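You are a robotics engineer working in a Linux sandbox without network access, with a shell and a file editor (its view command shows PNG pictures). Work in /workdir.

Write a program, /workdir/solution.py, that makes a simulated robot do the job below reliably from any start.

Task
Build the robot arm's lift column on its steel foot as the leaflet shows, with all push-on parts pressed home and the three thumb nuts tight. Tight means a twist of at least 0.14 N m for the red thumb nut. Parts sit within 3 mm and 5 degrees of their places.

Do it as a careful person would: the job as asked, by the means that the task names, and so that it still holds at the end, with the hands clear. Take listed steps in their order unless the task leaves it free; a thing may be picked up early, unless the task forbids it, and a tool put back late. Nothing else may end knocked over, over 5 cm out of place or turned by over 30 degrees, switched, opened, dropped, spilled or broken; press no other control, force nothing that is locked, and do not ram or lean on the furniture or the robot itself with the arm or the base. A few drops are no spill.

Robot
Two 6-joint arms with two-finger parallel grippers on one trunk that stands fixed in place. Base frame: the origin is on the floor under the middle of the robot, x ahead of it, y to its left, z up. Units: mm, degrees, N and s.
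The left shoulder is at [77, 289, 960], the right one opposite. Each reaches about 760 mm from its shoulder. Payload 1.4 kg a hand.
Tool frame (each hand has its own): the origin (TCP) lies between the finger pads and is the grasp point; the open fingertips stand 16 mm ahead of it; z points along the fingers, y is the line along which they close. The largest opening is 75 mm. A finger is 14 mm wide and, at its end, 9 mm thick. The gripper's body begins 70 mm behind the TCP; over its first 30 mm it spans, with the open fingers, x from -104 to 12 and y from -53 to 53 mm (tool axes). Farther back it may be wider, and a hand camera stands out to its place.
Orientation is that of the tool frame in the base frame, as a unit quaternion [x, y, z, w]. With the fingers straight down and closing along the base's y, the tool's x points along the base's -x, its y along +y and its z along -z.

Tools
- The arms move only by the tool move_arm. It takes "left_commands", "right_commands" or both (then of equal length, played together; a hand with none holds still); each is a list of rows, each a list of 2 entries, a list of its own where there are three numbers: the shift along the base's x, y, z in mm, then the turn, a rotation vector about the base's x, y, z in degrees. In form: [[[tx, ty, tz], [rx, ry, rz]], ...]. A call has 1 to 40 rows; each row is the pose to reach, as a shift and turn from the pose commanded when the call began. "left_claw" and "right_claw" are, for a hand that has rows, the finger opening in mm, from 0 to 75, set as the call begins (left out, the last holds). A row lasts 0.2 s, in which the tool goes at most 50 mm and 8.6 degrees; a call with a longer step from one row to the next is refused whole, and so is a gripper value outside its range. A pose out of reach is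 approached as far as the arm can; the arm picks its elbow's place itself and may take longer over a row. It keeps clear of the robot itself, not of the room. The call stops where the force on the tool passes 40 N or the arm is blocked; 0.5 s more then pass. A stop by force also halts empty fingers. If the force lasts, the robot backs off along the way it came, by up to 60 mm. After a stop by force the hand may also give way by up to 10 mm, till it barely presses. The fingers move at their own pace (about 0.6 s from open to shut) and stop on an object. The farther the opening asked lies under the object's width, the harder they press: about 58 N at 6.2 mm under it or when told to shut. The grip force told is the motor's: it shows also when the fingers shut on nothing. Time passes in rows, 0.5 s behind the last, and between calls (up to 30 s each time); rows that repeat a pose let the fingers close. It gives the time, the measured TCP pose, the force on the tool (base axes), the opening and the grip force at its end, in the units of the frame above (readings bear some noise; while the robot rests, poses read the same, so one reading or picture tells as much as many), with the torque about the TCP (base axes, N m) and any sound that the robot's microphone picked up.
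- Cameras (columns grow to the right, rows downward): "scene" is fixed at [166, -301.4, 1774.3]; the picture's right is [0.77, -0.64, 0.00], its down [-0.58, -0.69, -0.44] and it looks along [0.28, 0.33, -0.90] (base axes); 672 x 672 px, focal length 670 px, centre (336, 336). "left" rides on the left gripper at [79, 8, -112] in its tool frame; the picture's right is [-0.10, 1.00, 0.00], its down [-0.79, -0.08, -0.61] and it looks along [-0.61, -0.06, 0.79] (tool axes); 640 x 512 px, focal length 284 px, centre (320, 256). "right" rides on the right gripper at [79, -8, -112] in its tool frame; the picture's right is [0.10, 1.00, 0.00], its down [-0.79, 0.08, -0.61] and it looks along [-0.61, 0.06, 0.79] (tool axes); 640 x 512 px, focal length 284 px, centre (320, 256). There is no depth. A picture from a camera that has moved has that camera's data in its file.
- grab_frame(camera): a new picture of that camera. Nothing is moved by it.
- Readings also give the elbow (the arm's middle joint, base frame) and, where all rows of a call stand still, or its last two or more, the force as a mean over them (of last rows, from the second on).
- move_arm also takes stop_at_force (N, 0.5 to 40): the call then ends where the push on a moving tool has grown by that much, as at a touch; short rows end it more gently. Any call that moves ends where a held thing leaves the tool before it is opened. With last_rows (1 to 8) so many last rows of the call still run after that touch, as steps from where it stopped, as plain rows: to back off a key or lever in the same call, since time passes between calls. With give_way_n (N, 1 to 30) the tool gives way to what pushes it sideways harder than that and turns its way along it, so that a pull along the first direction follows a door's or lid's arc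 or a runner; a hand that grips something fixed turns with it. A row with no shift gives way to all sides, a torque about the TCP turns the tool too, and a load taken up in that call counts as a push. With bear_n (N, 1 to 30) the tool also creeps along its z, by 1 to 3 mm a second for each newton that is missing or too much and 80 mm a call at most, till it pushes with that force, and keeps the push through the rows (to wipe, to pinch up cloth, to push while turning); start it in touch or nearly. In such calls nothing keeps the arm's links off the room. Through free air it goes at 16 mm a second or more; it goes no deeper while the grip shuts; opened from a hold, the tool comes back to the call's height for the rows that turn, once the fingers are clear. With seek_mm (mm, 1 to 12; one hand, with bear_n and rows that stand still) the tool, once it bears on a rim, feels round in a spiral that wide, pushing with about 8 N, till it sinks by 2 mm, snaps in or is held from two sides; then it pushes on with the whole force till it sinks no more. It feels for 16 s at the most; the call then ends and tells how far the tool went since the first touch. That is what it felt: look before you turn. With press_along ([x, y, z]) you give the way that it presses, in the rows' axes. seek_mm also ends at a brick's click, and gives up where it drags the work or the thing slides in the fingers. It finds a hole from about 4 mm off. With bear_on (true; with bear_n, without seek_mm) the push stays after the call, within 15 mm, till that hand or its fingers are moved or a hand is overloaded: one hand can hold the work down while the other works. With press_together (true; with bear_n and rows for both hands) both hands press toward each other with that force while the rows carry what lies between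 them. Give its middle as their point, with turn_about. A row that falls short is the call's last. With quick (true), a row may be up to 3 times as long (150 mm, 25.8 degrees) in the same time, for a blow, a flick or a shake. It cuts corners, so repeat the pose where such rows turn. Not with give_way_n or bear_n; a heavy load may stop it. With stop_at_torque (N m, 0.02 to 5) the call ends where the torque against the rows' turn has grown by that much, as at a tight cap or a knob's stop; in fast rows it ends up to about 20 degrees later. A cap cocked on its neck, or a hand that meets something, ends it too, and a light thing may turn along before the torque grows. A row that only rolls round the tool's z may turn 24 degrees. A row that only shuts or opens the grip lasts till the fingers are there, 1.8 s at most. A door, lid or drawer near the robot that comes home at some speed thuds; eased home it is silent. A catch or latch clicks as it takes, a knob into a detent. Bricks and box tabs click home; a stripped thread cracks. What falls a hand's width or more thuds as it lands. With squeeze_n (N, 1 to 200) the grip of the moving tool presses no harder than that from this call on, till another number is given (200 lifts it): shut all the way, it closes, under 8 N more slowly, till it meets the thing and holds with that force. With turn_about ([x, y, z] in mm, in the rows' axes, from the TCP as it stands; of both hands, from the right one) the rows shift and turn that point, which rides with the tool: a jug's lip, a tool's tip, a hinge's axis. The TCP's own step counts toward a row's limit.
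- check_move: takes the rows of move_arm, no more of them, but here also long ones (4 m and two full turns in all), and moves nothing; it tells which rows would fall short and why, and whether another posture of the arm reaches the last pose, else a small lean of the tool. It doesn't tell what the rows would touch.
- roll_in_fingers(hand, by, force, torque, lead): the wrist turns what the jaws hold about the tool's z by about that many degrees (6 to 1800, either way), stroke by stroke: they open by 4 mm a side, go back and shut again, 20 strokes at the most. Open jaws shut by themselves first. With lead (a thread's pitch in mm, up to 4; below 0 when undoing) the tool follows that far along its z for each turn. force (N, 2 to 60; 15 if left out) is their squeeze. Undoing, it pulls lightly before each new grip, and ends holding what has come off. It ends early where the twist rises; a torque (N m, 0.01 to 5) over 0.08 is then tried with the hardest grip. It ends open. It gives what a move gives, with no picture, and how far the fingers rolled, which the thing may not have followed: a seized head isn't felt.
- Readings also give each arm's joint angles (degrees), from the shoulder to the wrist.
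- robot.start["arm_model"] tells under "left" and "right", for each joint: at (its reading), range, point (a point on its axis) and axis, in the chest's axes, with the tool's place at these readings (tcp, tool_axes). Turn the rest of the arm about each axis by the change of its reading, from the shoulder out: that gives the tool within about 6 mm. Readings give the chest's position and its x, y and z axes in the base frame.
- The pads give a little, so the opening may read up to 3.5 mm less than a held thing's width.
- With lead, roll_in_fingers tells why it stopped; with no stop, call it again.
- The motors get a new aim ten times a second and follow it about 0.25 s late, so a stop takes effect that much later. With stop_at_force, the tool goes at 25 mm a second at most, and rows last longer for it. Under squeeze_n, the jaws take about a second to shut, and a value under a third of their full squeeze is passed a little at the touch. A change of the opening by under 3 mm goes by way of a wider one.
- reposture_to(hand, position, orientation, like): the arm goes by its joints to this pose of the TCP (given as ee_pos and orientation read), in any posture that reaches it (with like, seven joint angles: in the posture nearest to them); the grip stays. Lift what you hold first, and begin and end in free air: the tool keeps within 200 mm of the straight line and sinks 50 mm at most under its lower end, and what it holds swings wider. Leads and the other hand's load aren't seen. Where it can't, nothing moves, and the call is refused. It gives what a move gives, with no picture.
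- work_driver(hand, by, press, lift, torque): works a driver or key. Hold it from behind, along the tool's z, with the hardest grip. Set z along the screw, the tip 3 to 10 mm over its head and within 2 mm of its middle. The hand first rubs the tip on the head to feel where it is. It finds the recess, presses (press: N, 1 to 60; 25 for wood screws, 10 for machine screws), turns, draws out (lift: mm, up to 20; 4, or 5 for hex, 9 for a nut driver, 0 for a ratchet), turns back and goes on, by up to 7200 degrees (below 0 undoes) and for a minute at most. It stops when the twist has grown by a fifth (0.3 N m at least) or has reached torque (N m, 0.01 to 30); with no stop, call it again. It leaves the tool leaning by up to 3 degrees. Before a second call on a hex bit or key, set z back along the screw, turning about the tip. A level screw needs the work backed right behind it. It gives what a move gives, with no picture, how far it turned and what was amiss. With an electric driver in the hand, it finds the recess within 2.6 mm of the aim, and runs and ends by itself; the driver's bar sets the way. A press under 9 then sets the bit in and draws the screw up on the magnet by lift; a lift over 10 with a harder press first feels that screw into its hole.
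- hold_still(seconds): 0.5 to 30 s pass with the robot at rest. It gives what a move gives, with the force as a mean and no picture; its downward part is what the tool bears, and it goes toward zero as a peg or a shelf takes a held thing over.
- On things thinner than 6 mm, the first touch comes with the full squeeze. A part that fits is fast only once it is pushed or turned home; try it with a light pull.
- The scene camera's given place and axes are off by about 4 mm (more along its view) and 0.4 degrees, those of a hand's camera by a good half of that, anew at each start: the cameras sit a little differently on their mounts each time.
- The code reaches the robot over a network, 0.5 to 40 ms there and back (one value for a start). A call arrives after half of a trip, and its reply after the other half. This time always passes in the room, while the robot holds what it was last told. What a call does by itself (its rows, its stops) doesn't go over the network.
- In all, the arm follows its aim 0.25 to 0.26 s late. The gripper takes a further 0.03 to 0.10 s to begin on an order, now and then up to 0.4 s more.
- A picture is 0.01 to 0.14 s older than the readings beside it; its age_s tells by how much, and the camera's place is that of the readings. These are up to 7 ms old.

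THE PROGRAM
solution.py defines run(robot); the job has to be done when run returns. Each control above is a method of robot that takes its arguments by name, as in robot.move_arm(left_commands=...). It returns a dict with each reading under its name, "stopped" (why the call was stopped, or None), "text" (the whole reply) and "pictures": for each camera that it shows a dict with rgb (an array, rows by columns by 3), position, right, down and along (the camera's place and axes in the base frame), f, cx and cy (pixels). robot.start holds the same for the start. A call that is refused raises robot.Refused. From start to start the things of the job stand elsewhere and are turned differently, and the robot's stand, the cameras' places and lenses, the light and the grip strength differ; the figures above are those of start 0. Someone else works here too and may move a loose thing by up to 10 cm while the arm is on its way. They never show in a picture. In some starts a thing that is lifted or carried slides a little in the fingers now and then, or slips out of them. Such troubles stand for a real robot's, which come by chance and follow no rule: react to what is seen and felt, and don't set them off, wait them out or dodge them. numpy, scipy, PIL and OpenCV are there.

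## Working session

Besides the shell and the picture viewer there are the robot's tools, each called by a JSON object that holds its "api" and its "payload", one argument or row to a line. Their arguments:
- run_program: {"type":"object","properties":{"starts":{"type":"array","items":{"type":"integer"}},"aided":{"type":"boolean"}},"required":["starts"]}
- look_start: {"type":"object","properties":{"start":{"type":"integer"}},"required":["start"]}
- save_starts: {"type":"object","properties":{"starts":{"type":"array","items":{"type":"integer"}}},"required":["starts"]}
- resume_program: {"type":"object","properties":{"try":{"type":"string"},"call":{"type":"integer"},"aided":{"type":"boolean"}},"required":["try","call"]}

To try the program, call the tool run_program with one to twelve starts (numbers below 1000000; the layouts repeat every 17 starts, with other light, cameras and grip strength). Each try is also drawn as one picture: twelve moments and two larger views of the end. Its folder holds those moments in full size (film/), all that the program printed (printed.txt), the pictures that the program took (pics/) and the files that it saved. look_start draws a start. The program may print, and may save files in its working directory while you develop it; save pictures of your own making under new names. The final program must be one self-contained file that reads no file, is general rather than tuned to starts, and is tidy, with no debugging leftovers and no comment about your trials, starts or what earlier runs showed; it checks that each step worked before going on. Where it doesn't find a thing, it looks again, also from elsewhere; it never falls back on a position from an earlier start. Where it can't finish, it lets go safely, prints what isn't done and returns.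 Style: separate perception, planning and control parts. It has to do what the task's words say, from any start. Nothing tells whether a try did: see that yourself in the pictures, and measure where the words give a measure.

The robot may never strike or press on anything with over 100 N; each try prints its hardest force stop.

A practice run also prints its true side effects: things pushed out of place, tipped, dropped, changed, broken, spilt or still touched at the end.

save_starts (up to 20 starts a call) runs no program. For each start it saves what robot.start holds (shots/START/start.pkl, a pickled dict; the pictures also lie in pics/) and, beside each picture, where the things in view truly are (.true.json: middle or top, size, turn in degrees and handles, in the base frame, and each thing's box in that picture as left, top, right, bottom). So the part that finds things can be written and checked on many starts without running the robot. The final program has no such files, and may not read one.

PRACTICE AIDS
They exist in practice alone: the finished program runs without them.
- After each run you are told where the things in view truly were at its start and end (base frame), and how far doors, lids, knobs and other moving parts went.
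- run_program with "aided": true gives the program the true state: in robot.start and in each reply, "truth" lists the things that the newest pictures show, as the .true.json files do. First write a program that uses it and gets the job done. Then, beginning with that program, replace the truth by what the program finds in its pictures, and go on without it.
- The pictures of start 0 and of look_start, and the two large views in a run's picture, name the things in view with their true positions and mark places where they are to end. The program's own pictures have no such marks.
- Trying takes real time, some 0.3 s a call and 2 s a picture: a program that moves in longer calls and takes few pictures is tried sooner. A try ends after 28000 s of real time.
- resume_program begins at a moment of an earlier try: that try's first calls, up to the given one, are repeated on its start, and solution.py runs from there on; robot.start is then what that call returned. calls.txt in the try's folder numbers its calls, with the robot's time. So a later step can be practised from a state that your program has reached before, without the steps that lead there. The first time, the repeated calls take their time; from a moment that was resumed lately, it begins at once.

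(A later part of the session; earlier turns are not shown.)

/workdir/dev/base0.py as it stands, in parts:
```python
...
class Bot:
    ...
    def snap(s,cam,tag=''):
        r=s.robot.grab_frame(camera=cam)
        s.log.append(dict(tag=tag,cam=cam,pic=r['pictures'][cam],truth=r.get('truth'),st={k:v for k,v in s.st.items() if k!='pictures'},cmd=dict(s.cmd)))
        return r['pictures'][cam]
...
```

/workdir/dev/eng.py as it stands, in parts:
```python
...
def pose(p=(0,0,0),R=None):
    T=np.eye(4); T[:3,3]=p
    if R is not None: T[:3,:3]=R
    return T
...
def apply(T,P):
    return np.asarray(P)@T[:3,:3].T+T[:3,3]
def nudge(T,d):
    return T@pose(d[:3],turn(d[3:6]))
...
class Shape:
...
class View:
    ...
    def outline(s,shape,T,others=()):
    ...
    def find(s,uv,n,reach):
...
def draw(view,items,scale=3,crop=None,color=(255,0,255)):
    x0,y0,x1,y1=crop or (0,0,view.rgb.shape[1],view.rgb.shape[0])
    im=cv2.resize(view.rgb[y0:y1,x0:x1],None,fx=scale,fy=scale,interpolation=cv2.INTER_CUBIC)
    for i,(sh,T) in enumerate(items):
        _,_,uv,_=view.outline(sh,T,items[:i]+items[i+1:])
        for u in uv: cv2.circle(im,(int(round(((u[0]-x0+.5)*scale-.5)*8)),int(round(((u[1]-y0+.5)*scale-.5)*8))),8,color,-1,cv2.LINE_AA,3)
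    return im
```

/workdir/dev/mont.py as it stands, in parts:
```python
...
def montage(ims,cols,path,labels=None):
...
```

View /workdir/tmp/a.png

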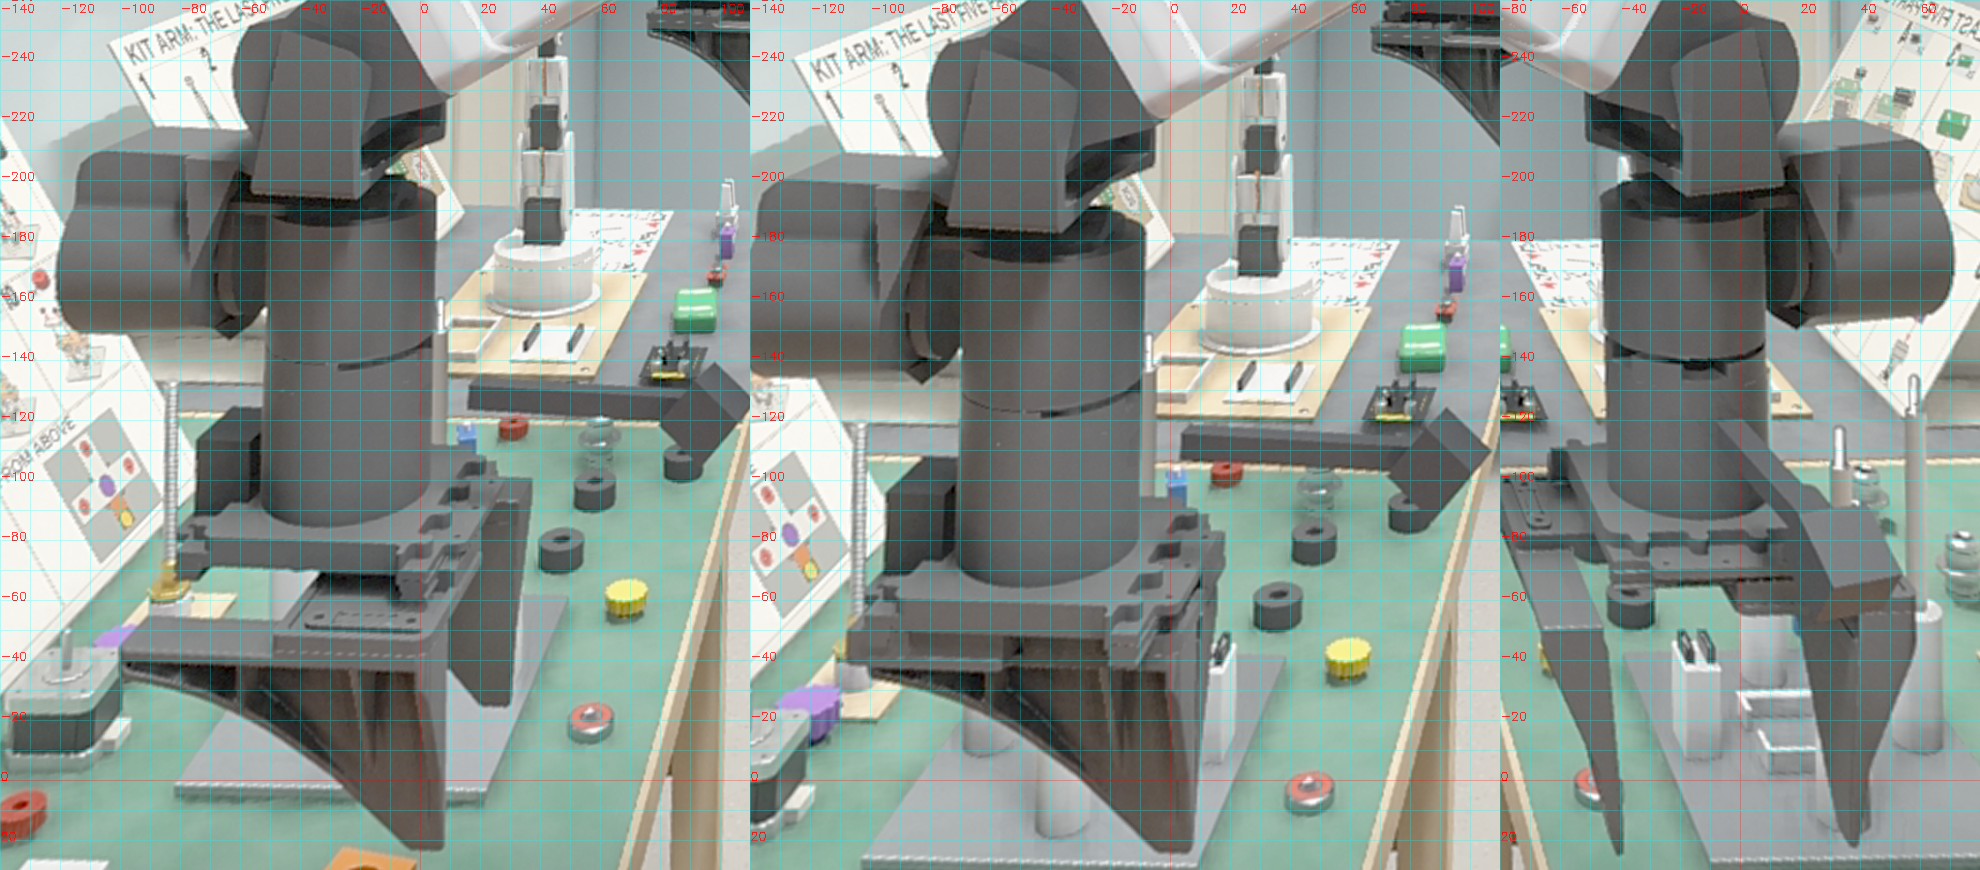

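```bash
cd /workdir/dev; cat > fing.py <<'EOF'
from gripm import *
G0=dict(xa=-6,xb=6,zt=16,tt=2,bx1=-27,bx2=-50,bx3=-75,ox1=7,oy1=7,ox2=7,oy2=14,ox3=8,oy3=21,oz3=-50,oz1=-10,oz2=-30,ix3=8)
def fingers(d,w,like=None):
    g=type('o',(),d); L=[]
    for s in (-1,1):
        y=w/2
        back=[(g.xb,s*y,g.zt),(g.xa,s*y,g.zt),(g.bx1,s*y,-7),(g.bx2,s*y,-25),(g.bx3,s*y,-38)]
        out=[(g.xb,s*(y+g.tt),g.zt),(g.ox1,s*(y+g.oy1),g.oz1),(g.ox2,s*(y+g.oy2),g.oz2),(g.ox3,s*(y+g.oy3),g.oz3)]
        L+=list(zip(back[1:],back[2:]))+list(zip(out,out[1:]))+[(back[0],back[1]),(back[0],out[0])]
    return Shape(lines=L,like=like,step=1.5)
def toolview(pic,st,h):
    v=View(pic); E=pose(st[h+'_ee_pos'],Rotation.from_quat(st[h+'_orientation']).as_matrix()); v.T=inv(E)@v.read; return v
if __name__=='__main__':
    L=[l for l in pickle.load(open('../runs/004_start15/log.pkl','rb')) if l['tag']=='fingers']
    ims=[]
    for l in L[0],L[2],L[5]:
        v=toolview(l['pic'],l['st'],'left'); w=l['st']['left_grip_width']; print(w,v.T[:3,3]); print(np.round(v.T[:3,:3]*1000,1))
        v.rgb=(255*(v.rgb/255.)**0.5).astype(np.uint8)
        ims.append(draw(v,[(fingers(G0,w),np.eye(4))],3,(200,190,520,420)))
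    ims.append(draw(v,[(fingers(G0,w),np.eye(4))],3,(80,190,400,420)))
    montage(ims,2,'../tmp/a.png')
EOF
python3 fing.py
```

```text
0.0 [  79.78    7.6  -111.41]
[[ -96.8 -787.2 -609.1]
 [ 995.3  -76.7  -59.1]
 [  -0.2 -612.   790.9]]
30.2 [  79.61    7.69 -111.25]
[[ -98.  -787.1 -609. ]
 [ 995.2  -77.5  -60. ]
 [   0.1 -611.9  790.9]]
74.9 [  79.42    7.4  -111.33]
[[ -98.4 -787.8 -608. ]
 [ 995.1  -78.8  -58.9]
 [  -1.5 -610.9  791.7]]
```

View /workdir/tmp/a.png

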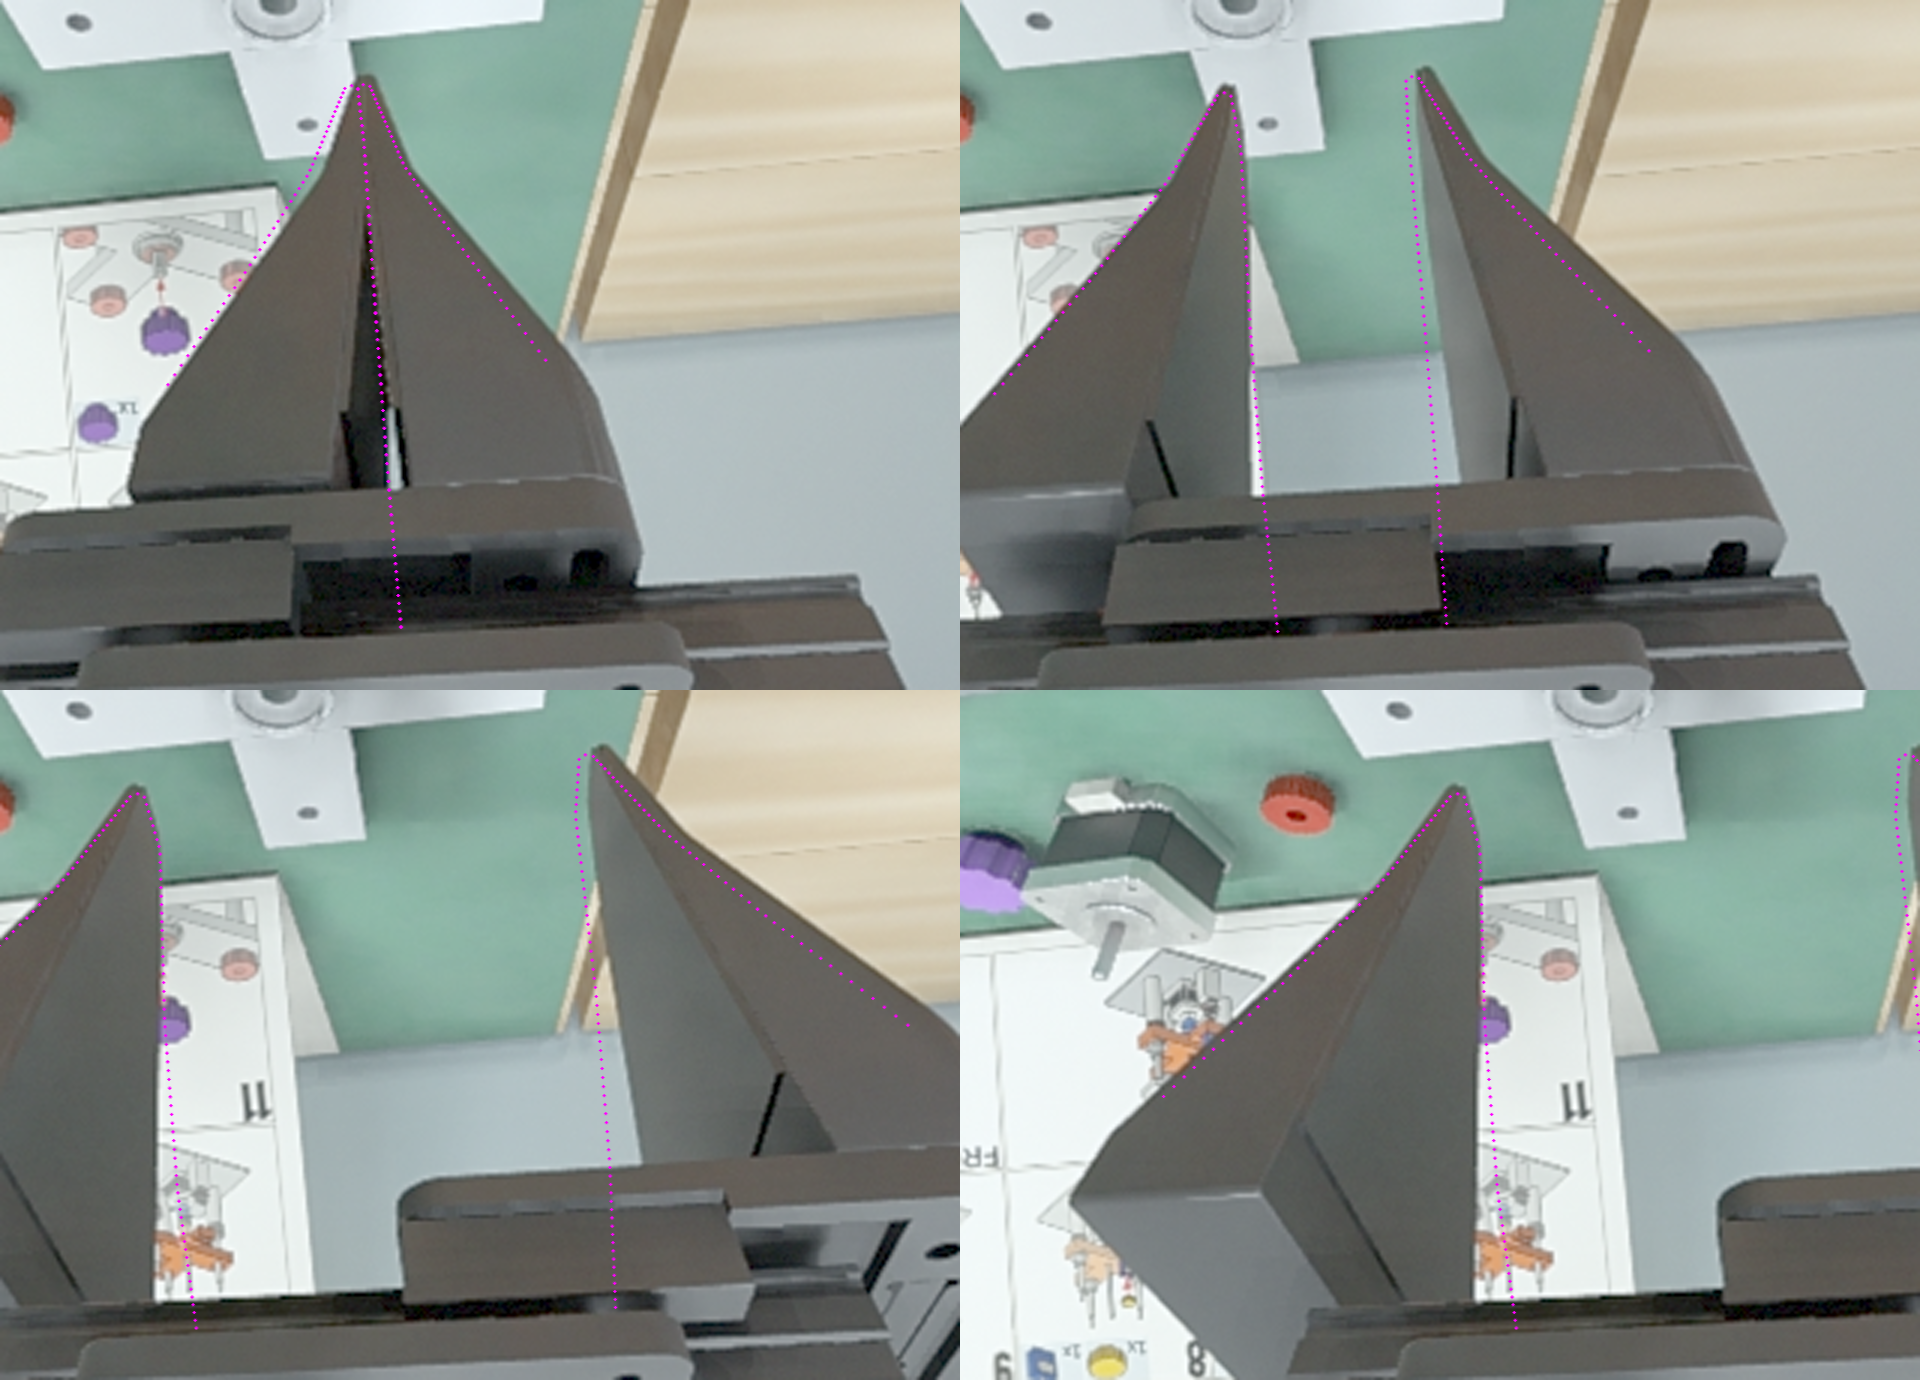

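```bash
cd /workdir/dev; cat > fing2.py <<'EOF'
from fing import *
G0=dict(xa=-6,xb=6,zt=16,tt=2,bx1=-27,bx2=-50,by0=0,by1=.8,by2=1.5,ox1=7,oy1=7,ox2=7,oy2=14,ox3=8,oy3=21,oz3=-50,oz1=-10,oz2=-30,ya=0)
def fingers(d,w,like=None):
    g=type('o',(),d); L=[]
    for s in (-1,1):
        y=w/2
        back=[(g.xb-1,s*(y+g.by0),g.zt),(g.xa,s*(y+g.ya),g.zt),(g.bx1,s*(y+g.by1),-7),(g.bx2,s*(y+g.by2),-25)]
        out=[(g.xb,s*(y+g.tt),g.zt-1),(g.ox1,s*(y+g.oy1),g.oz1),(g.ox2,s*(y+g.oy2),g.oz2),(g.ox3,s*(y+g.oy3),g.oz3)]
        if w>20: L+=list(zip(back,back[1:]))
        L+=list(zip(out,out[1:]))+[((g.xb,s*(y+.7),g.zt),(g.xb,s*(y+1.3),g.zt))]*3
    return Shape(lines=L,like=like,step=1.5)
M={'left':[],'right':[]}; obs=[]
for s in range(17):
    d=pickle.load(open(f'../shots/{s}/start.pkl','rb'))
    for h in M:
        v=toolview(d['pictures'][h],d,h); M[h].append(v.T); obs.append((s,h,v,d[h+'_grip_width']))
for h in M:
    m=np.mean(M[h],0); print(h,np.round(m*[1000,1000,1000,1],1),np.std(M[h],0)[:3,3])
    U,_,V=np.linalg.svd(m[:3,:3]); M[h]=pose(m[:3,3],U@V); print(Rotation.from_matrix(U@V).as_euler('ZXZ',degrees=True))
for l in pickle.load(open('../runs/004_start15/log.pkl','rb')):
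    if l['tag']=='fingers': obs.append((15,'left',toolview(l['pic'],l['st'],'left'),l['st']['left_grip_width']))
keys=sorted({o[:2] for o in obs}); X={k:np.zeros(6) for k in keys}
d=dict(G0); free=[k for k in G0 if k not in('zt',)]
pri=1/np.array([1.5,1.5,1.5,.15,.15,.15])**2
for reach in (8,6,6,4,4,3,3,2,2,2,1.5,1.5):
    n0=len(free); H=np.zeros((n0+6*len(keys),)*2); g=np.zeros(len(H))
    H[:n0,:n0]=np.eye(n0)*(1 if reach<5 else 100); g[:n0]=[(G0[k]-d[k])*1 for k in free]; Q=[]
    for i,k in enumerate(keys):
        sl=slice(n0+6*i,n0+6*i+6); H[sl,sl]+=np.diag(pri); g[sl]-=pri*X[k]
    for s,h,v,w in obs:
        v.T=nudge(M[h],X[s,h]); shp=fingers(d,w); alts=[fingers({**d,k:d[k]+.01},w,shp) for k in free]
        idx,P,uv,n=v.outline(shp,np.eye(4)); dd,ww=v.find(uv,n,reach); C=inv(v.T); Y=apply(C,P); j=jac(v,Y,n)
        J=np.zeros((len(P),len(H))); i=keys.index((s,h)); J[:,n0+6*i:n0+6*i+6]=-np.c_[j,np.radians(np.cross(Y,j))]
        J[:,:n0]=np.stack([((a.P[idx]-P)*(j@C[:3,:3])).sum(1)/.01 for a in alts],1)
        W=ww/(1+(dd/(0.4*reach))**2); H+=J.T@(W[:,None]*J); g+=J.T@(W*dd); Q.append((ww*(abs(dd)<.6)).mean())
    x=np.linalg.solve(H,g)
    for k,dx in zip(free,x): d[k]+=dx
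    for i,k in enumerate(keys): X[k]+=x[n0+6*i:n0+6*i+6]
print({k:round(float(v),2) for k,v in d.items()}); print(np.round(Q,2)); A=np.array(list(X.values())); print(A.mean(0),A.std(0))
for k in keys:
    if k[0] in (1,4,13,15): print(k,X[k])
ims=[]
for o in (obs[2],obs[9],obs[-4],obs[-6]):
    o[2].rgb=(255*(o[2].rgb/255.)**0.5).astype(np.uint8); ims.append(draw(o[2],[(fingers(d,o[3]),np.eye(4))],3,(160,190,480,350)))
montage(ims,2,'../tmp/a.png')
EOF
python3 fing2.py
```

```text
left [[ -97.2 -787.1 -609.1   79.5]
 [ 995.3  -76.7  -59.6    7.7]
 [   0.2 -612.   790.9 -111.1]
 [   0.     0.     0.     1. ]] [0.24 0.2  0.14]
[-84.41  37.73 179.98]
right [[  97.4 -786.9 -609.3   79.5]
 [ 995.2   77.5   59.    -7.7]
 [   0.8 -612.2  790.7 -112.1]
 [   0.     0.     0.     1. ]] [0.34 0.31 0.18]
[-95.53  37.75 179.92]
{'xa': -6.43, 'xb': 5.55, 'zt': 16.0, 'tt': 3.03, 'bx1': -25.28, 'bx2': -44.96, 'by0': 0.12, 'by1': 0.58, 'by2': 2.59, 'ox1': 6.03, 'oy1': 7.36, 'ox2': 6.36, 'oy2': 14.73, 'ox3': 7.0, 'oy3': 22.26, 'oz3': -49.55, 'oz1': -11.26, 'oz2': -29.76, 'ya': 0.2}
[0.89 0.91 0.97 0.99 0.99 0.95 0.96 0.99 0.97 0.98 0.97 0.89 0.97 0.96 0.88 0.98 0.98 0.97 0.95 0.96 0.82 0.93 0.99 0.98 0.93 0.95 0.96 0.92 0.98 0.98 0.96 0.99 0.98 0.99 0.06 0.66 0.91
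 0.93 0.99 0.96]
[-0.06 -0.13  0.48  0.    0.01  0.02] [1.38 1.34 2.79 0.06 0.07 0.12]
(1, 'left') [ 2.84  2.13 -1.12  0.02  0.09 -0.  ]
(1, 'right') [ 1.69 -0.82  2.54 -0.08  0.03  0.12]
(4, 'left') [-0.14  1.49 -3.78 -0.07 -0.07 -0.13]
(4, 'right') [-0.54 -1.32  1.97  0.03  0.05  0.18]
(13, 'left') [ 1.46  2.27 -4.03 -0.01  0.12  0.09]
(13, 'right') [-0.83  0.19  1.96  0.15 -0.04 -0.03]
(15, 'left') [-1.89  1.33  2.77  0.01  0.26  0.08]
(15, 'right') [-0.48 -2.74 -1.35  0.08  0.01  0.08]
```

View /workdir/tmp/a.png

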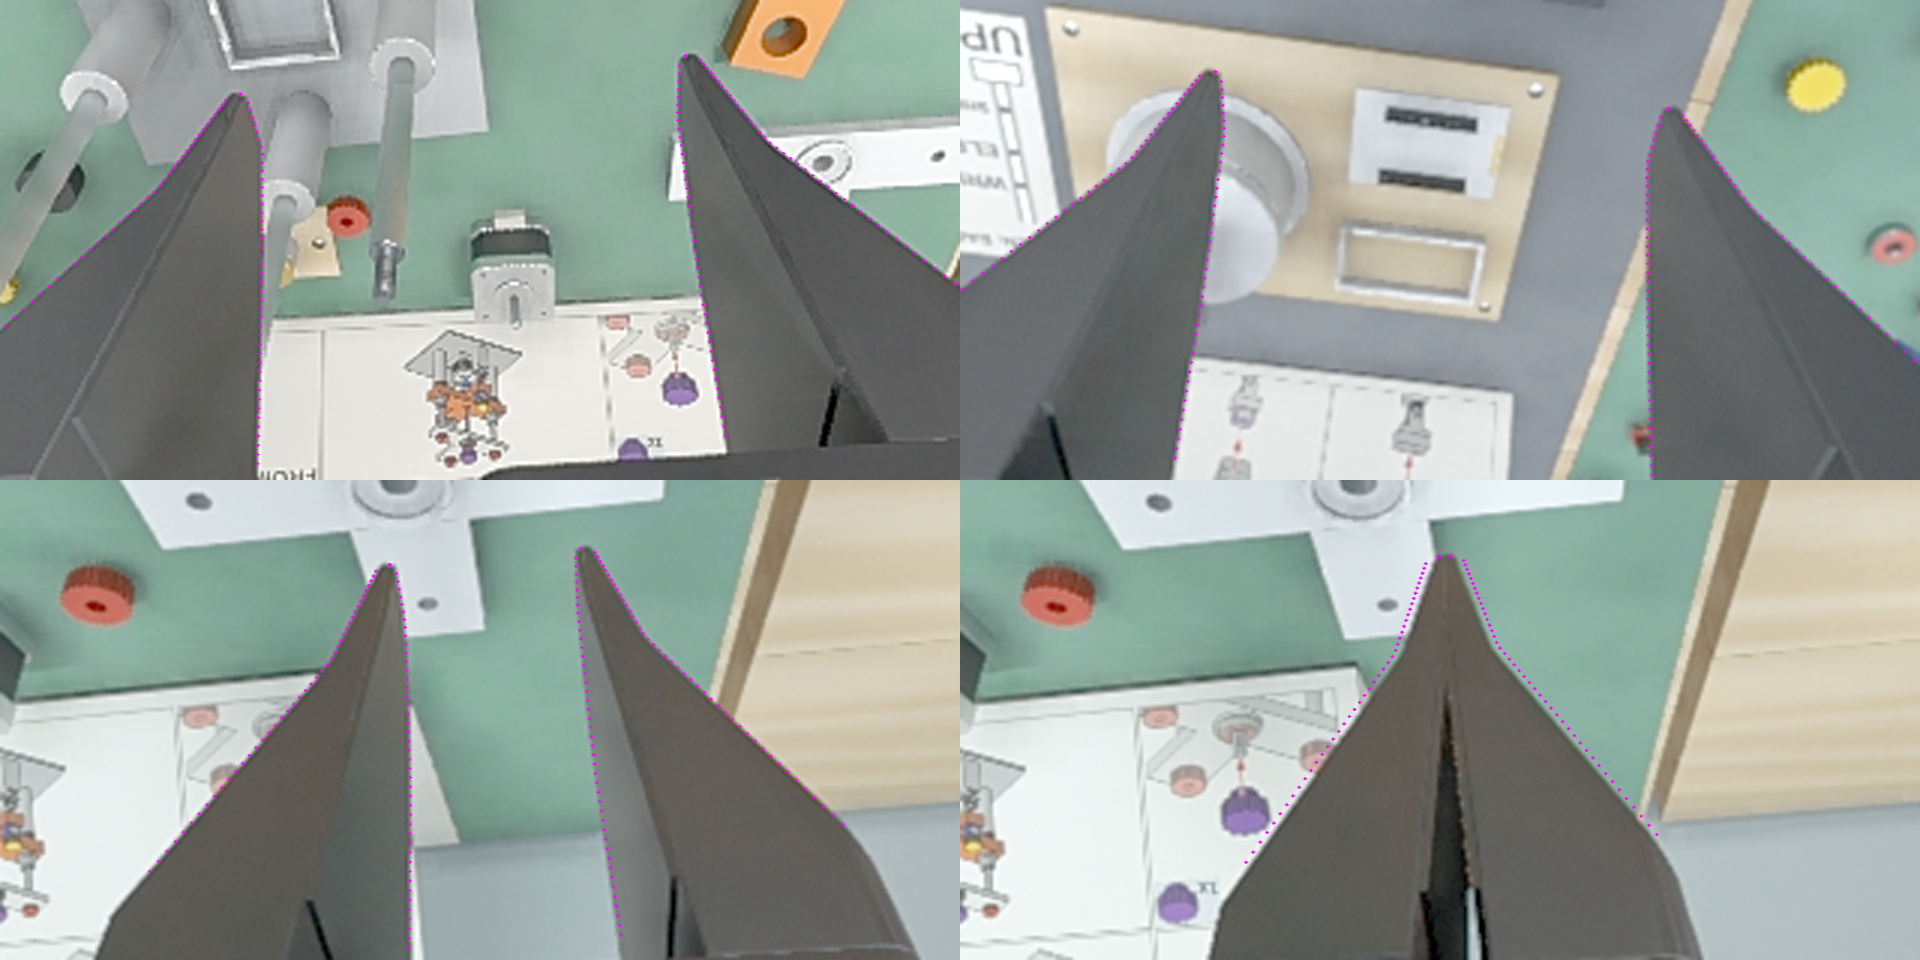

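```bash
cd /workdir; ls; ls dev runs shots/0 shots/0/pics; wc -l dev/*.py; cat dev/eng.py
```

```text
dev
pics
runs
shots
solution.py
start0
tmp
dev:
__pycache__
armfit.py
base0.py
cal2.py
calib.py
eng.py
fing.py
fing2.py
footfit.py
footposes.pkl
gripm.py
init_foot.py
kin0.py
kin1.py
mont.py

runs:
002_start0
003_start1
003_start13
003_start4
004_start15
004_start3

shots/0:
pics
start.pkl

shots/0/pics:
000_left.json
000_left.png
000_left.true.json
000_right.json
000_right.png
000_right.true.json
000_scene.json
000_scene.png
000_scene.true.json
   29 dev/armfit.py
   40 dev/base0.py
   24 dev/cal2.py
   28 dev/calib.py
  133 dev/eng.py
   21 dev/fing.py
   45 dev/fing2.py
   57 dev/footfit.py
   40 dev/gripm.py
   31 dev/init_foot.py
   26 dev/kin0.py
   47 dev/kin1.py
   10 dev/mont.py
  531 total
import numpy as np, cv2
from scipy.spatial.transform import Rotation

def turn(v):
    return Rotation.from_rotvec(np.radians(v)).as_matrix()
def pose(p=(0,0,0),R=None):
    T=np.eye(4); T[:3,3]=p
    if R is not None: T[:3,:3]=R
    return T
def inv(T):
    return pose(-T[:3,:3].T@T[:3,3],T[:3,:3].T)
def apply(T,P):
    return np.asarray(P)@T[:3,:3].T+T[:3,3]
def nudge(T,d):
    return T@pose(d[:3],turn(d[3:6]))
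def gap(A,B):
    D=inv(A)@B
    return np.r_[D[:3,3],np.degrees(Rotation.from_matrix(D[:3,:3]).as_rotvec())]
def box(x0,x1,y0,y1,z0,z1):
    return (np.array([[x0,y0],[x1,y0],[x1,y1],[x0,y1]],float),z0,z1)

class Shape:
    def __init__(s,cyls=(),prisms=(),rings=(),lines=(),step=2.0,like=None):
        s.cyls=np.array(cyls,float).reshape(-1,5); s.prisms=list(prisms)
        K=max([len(o) for o,_,_ in s.prisms]+[1])+2
        s.planes=np.zeros((len(s.prisms),K,4)); s.planes[...,3]=1
        P=[];T=[];N=[]; s.counts=[]
        it=iter(like.counts) if like else None
        def count(n):
            n=next(it) if it else int(n); s.counts.append(n); return n
        def line(a,b,out):
            a=np.array(a,float);b=np.array(b,float)
            L=np.linalg.norm(b-a); n=count(np.clip(L/step,1,24)); t=(np.arange(n)+.5)/n
            P.append(a+t[:,None]*(b-a)); T.append(np.tile((b-a)/L,(n,1))); N.append(np.tile(out,(n,1)))
        def circle(x,y,r,z,up):
            n=count(np.clip(6.28*r/step,14,40)); a=(np.arange(n)+.5)/n*2*np.pi; c,sn=np.cos(a),np.sin(a)
            P.append(np.c_[x+r*c,y+r*sn,z+0*a]); T.append(np.c_[-sn,c,0*a]); N.append(np.c_[c,sn,0*a-up] if up else np.c_[0*a,0*a,0*a+1])
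        for i,(o,z0,z1) in enumerate(s.prisms):
            e=np.roll(o,-1,0)-o; n=np.c_[e[:,1],-e[:,0]]/np.linalg.norm(e,axis=1)[:,None]
            s.planes[i,:len(o)]=np.c_[n,np.zeros(len(o)),(n*o).sum(1)]
            s.planes[i,-2]=[0,0,1,z1]; s.planes[i,-1]=[0,0,-1,-z0]
            for k in range(len(o)):
                line([*o[k],z1],[*(o[k]+e[k]),z1],[*n[k],-1]); line([*o[k],z0],[*(o[k]+e[k]),z0],[*n[k],1])
                line([*o[k],z0],[*o[k],z1],[*(n[k]+n[k-1]),0])
        for x,y,r,z0,z1 in s.cyls:
            circle(x,y,r,z1,1); circle(x,y,r,z0,-1)
        for x,y,r,z in rings: circle(x,y,r,z,0)
        for a,b in lines: line(a,b,[0,0,0])
        P,T,N=np.vstack(P),np.vstack(T),np.vstack(N)
        s.keep=like.keep if like else ~s.holds(P+0.3*N)
        s.P,s.T=P[s.keep],T[s.keep]
        s.side=[(i,(k+.5)/n,sg) for i,c in enumerate(s.cyls) for n in [count(np.clip((c[4]-c[3])/step,1,16))] for k in range(n) for sg in (-1,1)]
        s.side=np.array(s.side).reshape(-1,3)
    def holds(s,P,m=0.05):
        c=s.cyls
        a=((np.hypot(P[:,None,0]-c[:,0],P[:,None,1]-c[:,1])<c[:,2]-m)&(P[:,None,2]>c[:,3]+m)&(P[:,None,2]<c[:,4]-m)).any(1)
        d=np.einsum('mkj,nj->nmk',s.planes[...,:3],P)-s.planes[...,3]
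        return a|(d<-m).all(2).any(1)
    def edges(s,eye):
        c=s.cyls[s.side[:,0].astype(int)]
        d=eye[:2]-c[:,:2]; D=np.maximum(np.hypot(*d.T),c[:,2]+1e-3)
        a=np.arctan2(d[:,1],d[:,0])+s.side[:,2]*np.arccos(c[:,2]/D)
        P=np.c_[c[:,0]+c[:,2]*np.cos(a),c[:,1]+c[:,2]*np.sin(a),c[:,3]+s.side[:,1]*(c[:,4]-c[:,3])]
        return np.vstack([s.P,P]),np.vstack([s.T,np.tile([0,0,1.],(len(P),1))])
    def hides(s,eye,P,m=0.12):
        D=P-eye; hid=np.zeros(len(P),bool)
        with np.errstate(divide='ignore',invalid='ignore'):
            if len(s.cyls):
                c=s.cyls; o=eye[:2]-c[:,:2]
                A=(D[:,:2]**2).sum(1)[:,None]; B=D[:,:2]@o.T; C=(o**2).sum(1)-(c[:,2]-m)**2
                root=np.sqrt(B*B-A*C)
                ta=(c[:,3]+m-eye[2])/D[:,2:]; tb=(c[:,4]-m-eye[2])/D[:,2:]
                lo=np.maximum(np.maximum((-B-root)/A,np.minimum(ta,tb)),0); hi=np.minimum(np.minimum((-B+root)/A,np.maximum(ta,tb)),1)
                hid|=(lo<hi).any(1)
            if len(s.prisms):
                n=s.planes[...,:3]; den=np.einsum('mkj,nj->nmk',n,D); num=s.planes[...,3]-m-n@eye
                t=num/den
                lo=np.where(den<0,t,0).max(2).clip(0); hi=np.minimum(np.where(den>0,t,1).min(2),1)
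                hid|=(lo<hi).any(1)
        return hid

class View:
    def __init__(s,pic):
        s.rgb=pic['rgb']; s.f=pic['f']; s.c=np.array([pic['cx'],pic['cy']])-0.5
        U,_,V=np.linalg.svd(np.stack([pic['right'],pic['down'],pic['along']],1))
        s.read=pose(pic['position'],U@V); s.T=s.read.copy()
        s.img=cv2.GaussianBlur(s.rgb.astype(np.float32),(0,0),0.6)
        s.mask=np.zeros(s.rgb.shape[:2],bool)
    def pix(s,Y):
        return Y[...,:2]/Y[...,2:]*s.f+s.c
    def project(s,P):
        return s.pix(apply(inv(s.T),P))
    def ray(s,uv):
        uv=np.asarray(uv,float)
        return np.concatenate([(uv-s.c)/s.f,np.ones(uv.shape[:-1]+(1,))],-1)@s.T[:3,:3].T
    def hit(s,uv,z):
        r=s.ray(uv); return s.T[:3,3]+r*((z-s.T[2,3])/r[...,2:])
    def sample(s,uv):
        return cv2.remap(s.img,uv.astype(np.float32),None,cv2.INTER_LINEAR,borderMode=cv2.BORDER_REPLICATE)
    def outline(s,shape,T,others=()):
        eye=apply(inv(T),s.T[:3,3]); P,D=shape.edges(eye)
        C=inv(s.T)@T; Y=apply(C,P); Y[:,2]=np.maximum(Y[:,2],1e-3); uv=s.pix(Y)
        h,w=s.mask.shape
        ok=(Y[:,2]>15)&(uv[:,0]>3)&(uv[:,0]<w-4)&(uv[:,1]>3)&(uv[:,1]<h-4)
        idx=np.flatnonzero(ok); idx=idx[~s.mask[uv[idx,1].astype(int),uv[idx,0].astype(int)]]
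        idx=idx[~shape.hides(eye,P[idx])]
        for sh,To in others:
            Ti=inv(To); idx=idx[~sh.hides(apply(Ti,s.T[:3,3]),apply(Ti@T,P[idx]))]
        t=s.pix(Y[idx]+0.1*D[idx]@C[:3,:3].T)-uv[idx]; t/=np.linalg.norm(t,axis=1)[:,None]+1e-12
        return idx,P[idx],uv[idx],np.c_[t[:,1],-t[:,0]]
    def profile(s,uv,n,reach):
        off=np.arange(-reach-1,reach+1.01,0.5); t=np.c_[-n[:,1],n[:,0]]
        grid=uv[:,None]+off[:,None]*n[:,None]
        v=sum(s.sample(grid+k*t[:,None]) for k in (-1,0,1))/3
        g=np.linalg.norm(v[:,2:]-v[:,:-2],axis=2)/(v[:,1:-1].mean(2)+60)*100
        return off[1:-1],g
    def find(s,uv,n,reach):
        off,g=s.profile(uv,n,reach)
        peak=(g[:,1:-1]>=g[:,:-2])&(g[:,1:-1]>g[:,2:])
        score=np.where(peak,np.sqrt(g[:,1:-1]),0)*np.exp(-0.5*(off[1:-1]/(0.7*reach))**2)
        k=score.argmax(1)+1; r=np.arange(len(uv))
        a,b,c=g[r,k-1],g[r,k],g[r,k+1]
        d=off[k]+0.25*(a-c)/np.minimum(a-2*b+c,-1e-6)
        w=np.where(score.max(1)>0,np.clip((b-4)/12,0,1),0)
        return np.where(w>0,d,0),w

def draw(view,items,scale=3,crop=None,color=(255,0,255)):
    x0,y0,x1,y1=crop or (0,0,view.rgb.shape[1],view.rgb.shape[0])
    im=cv2.resize(view.rgb[y0:y1,x0:x1],None,fx=scale,fy=scale,interpolation=cv2.INTER_CUBIC)
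    for i,(sh,T) in enumerate(items):
        _,_,uv,_=view.outline(sh,T,items[:i]+items[i+1:])
        for u in uv: cv2.circle(im,(int(round(((u[0]-x0+.5)*scale-.5)*8)),int(round(((u[1]-y0+.5)*scale-.5)*8))),8,color,-1,cv2.LINE_AA,3)
    return im
```

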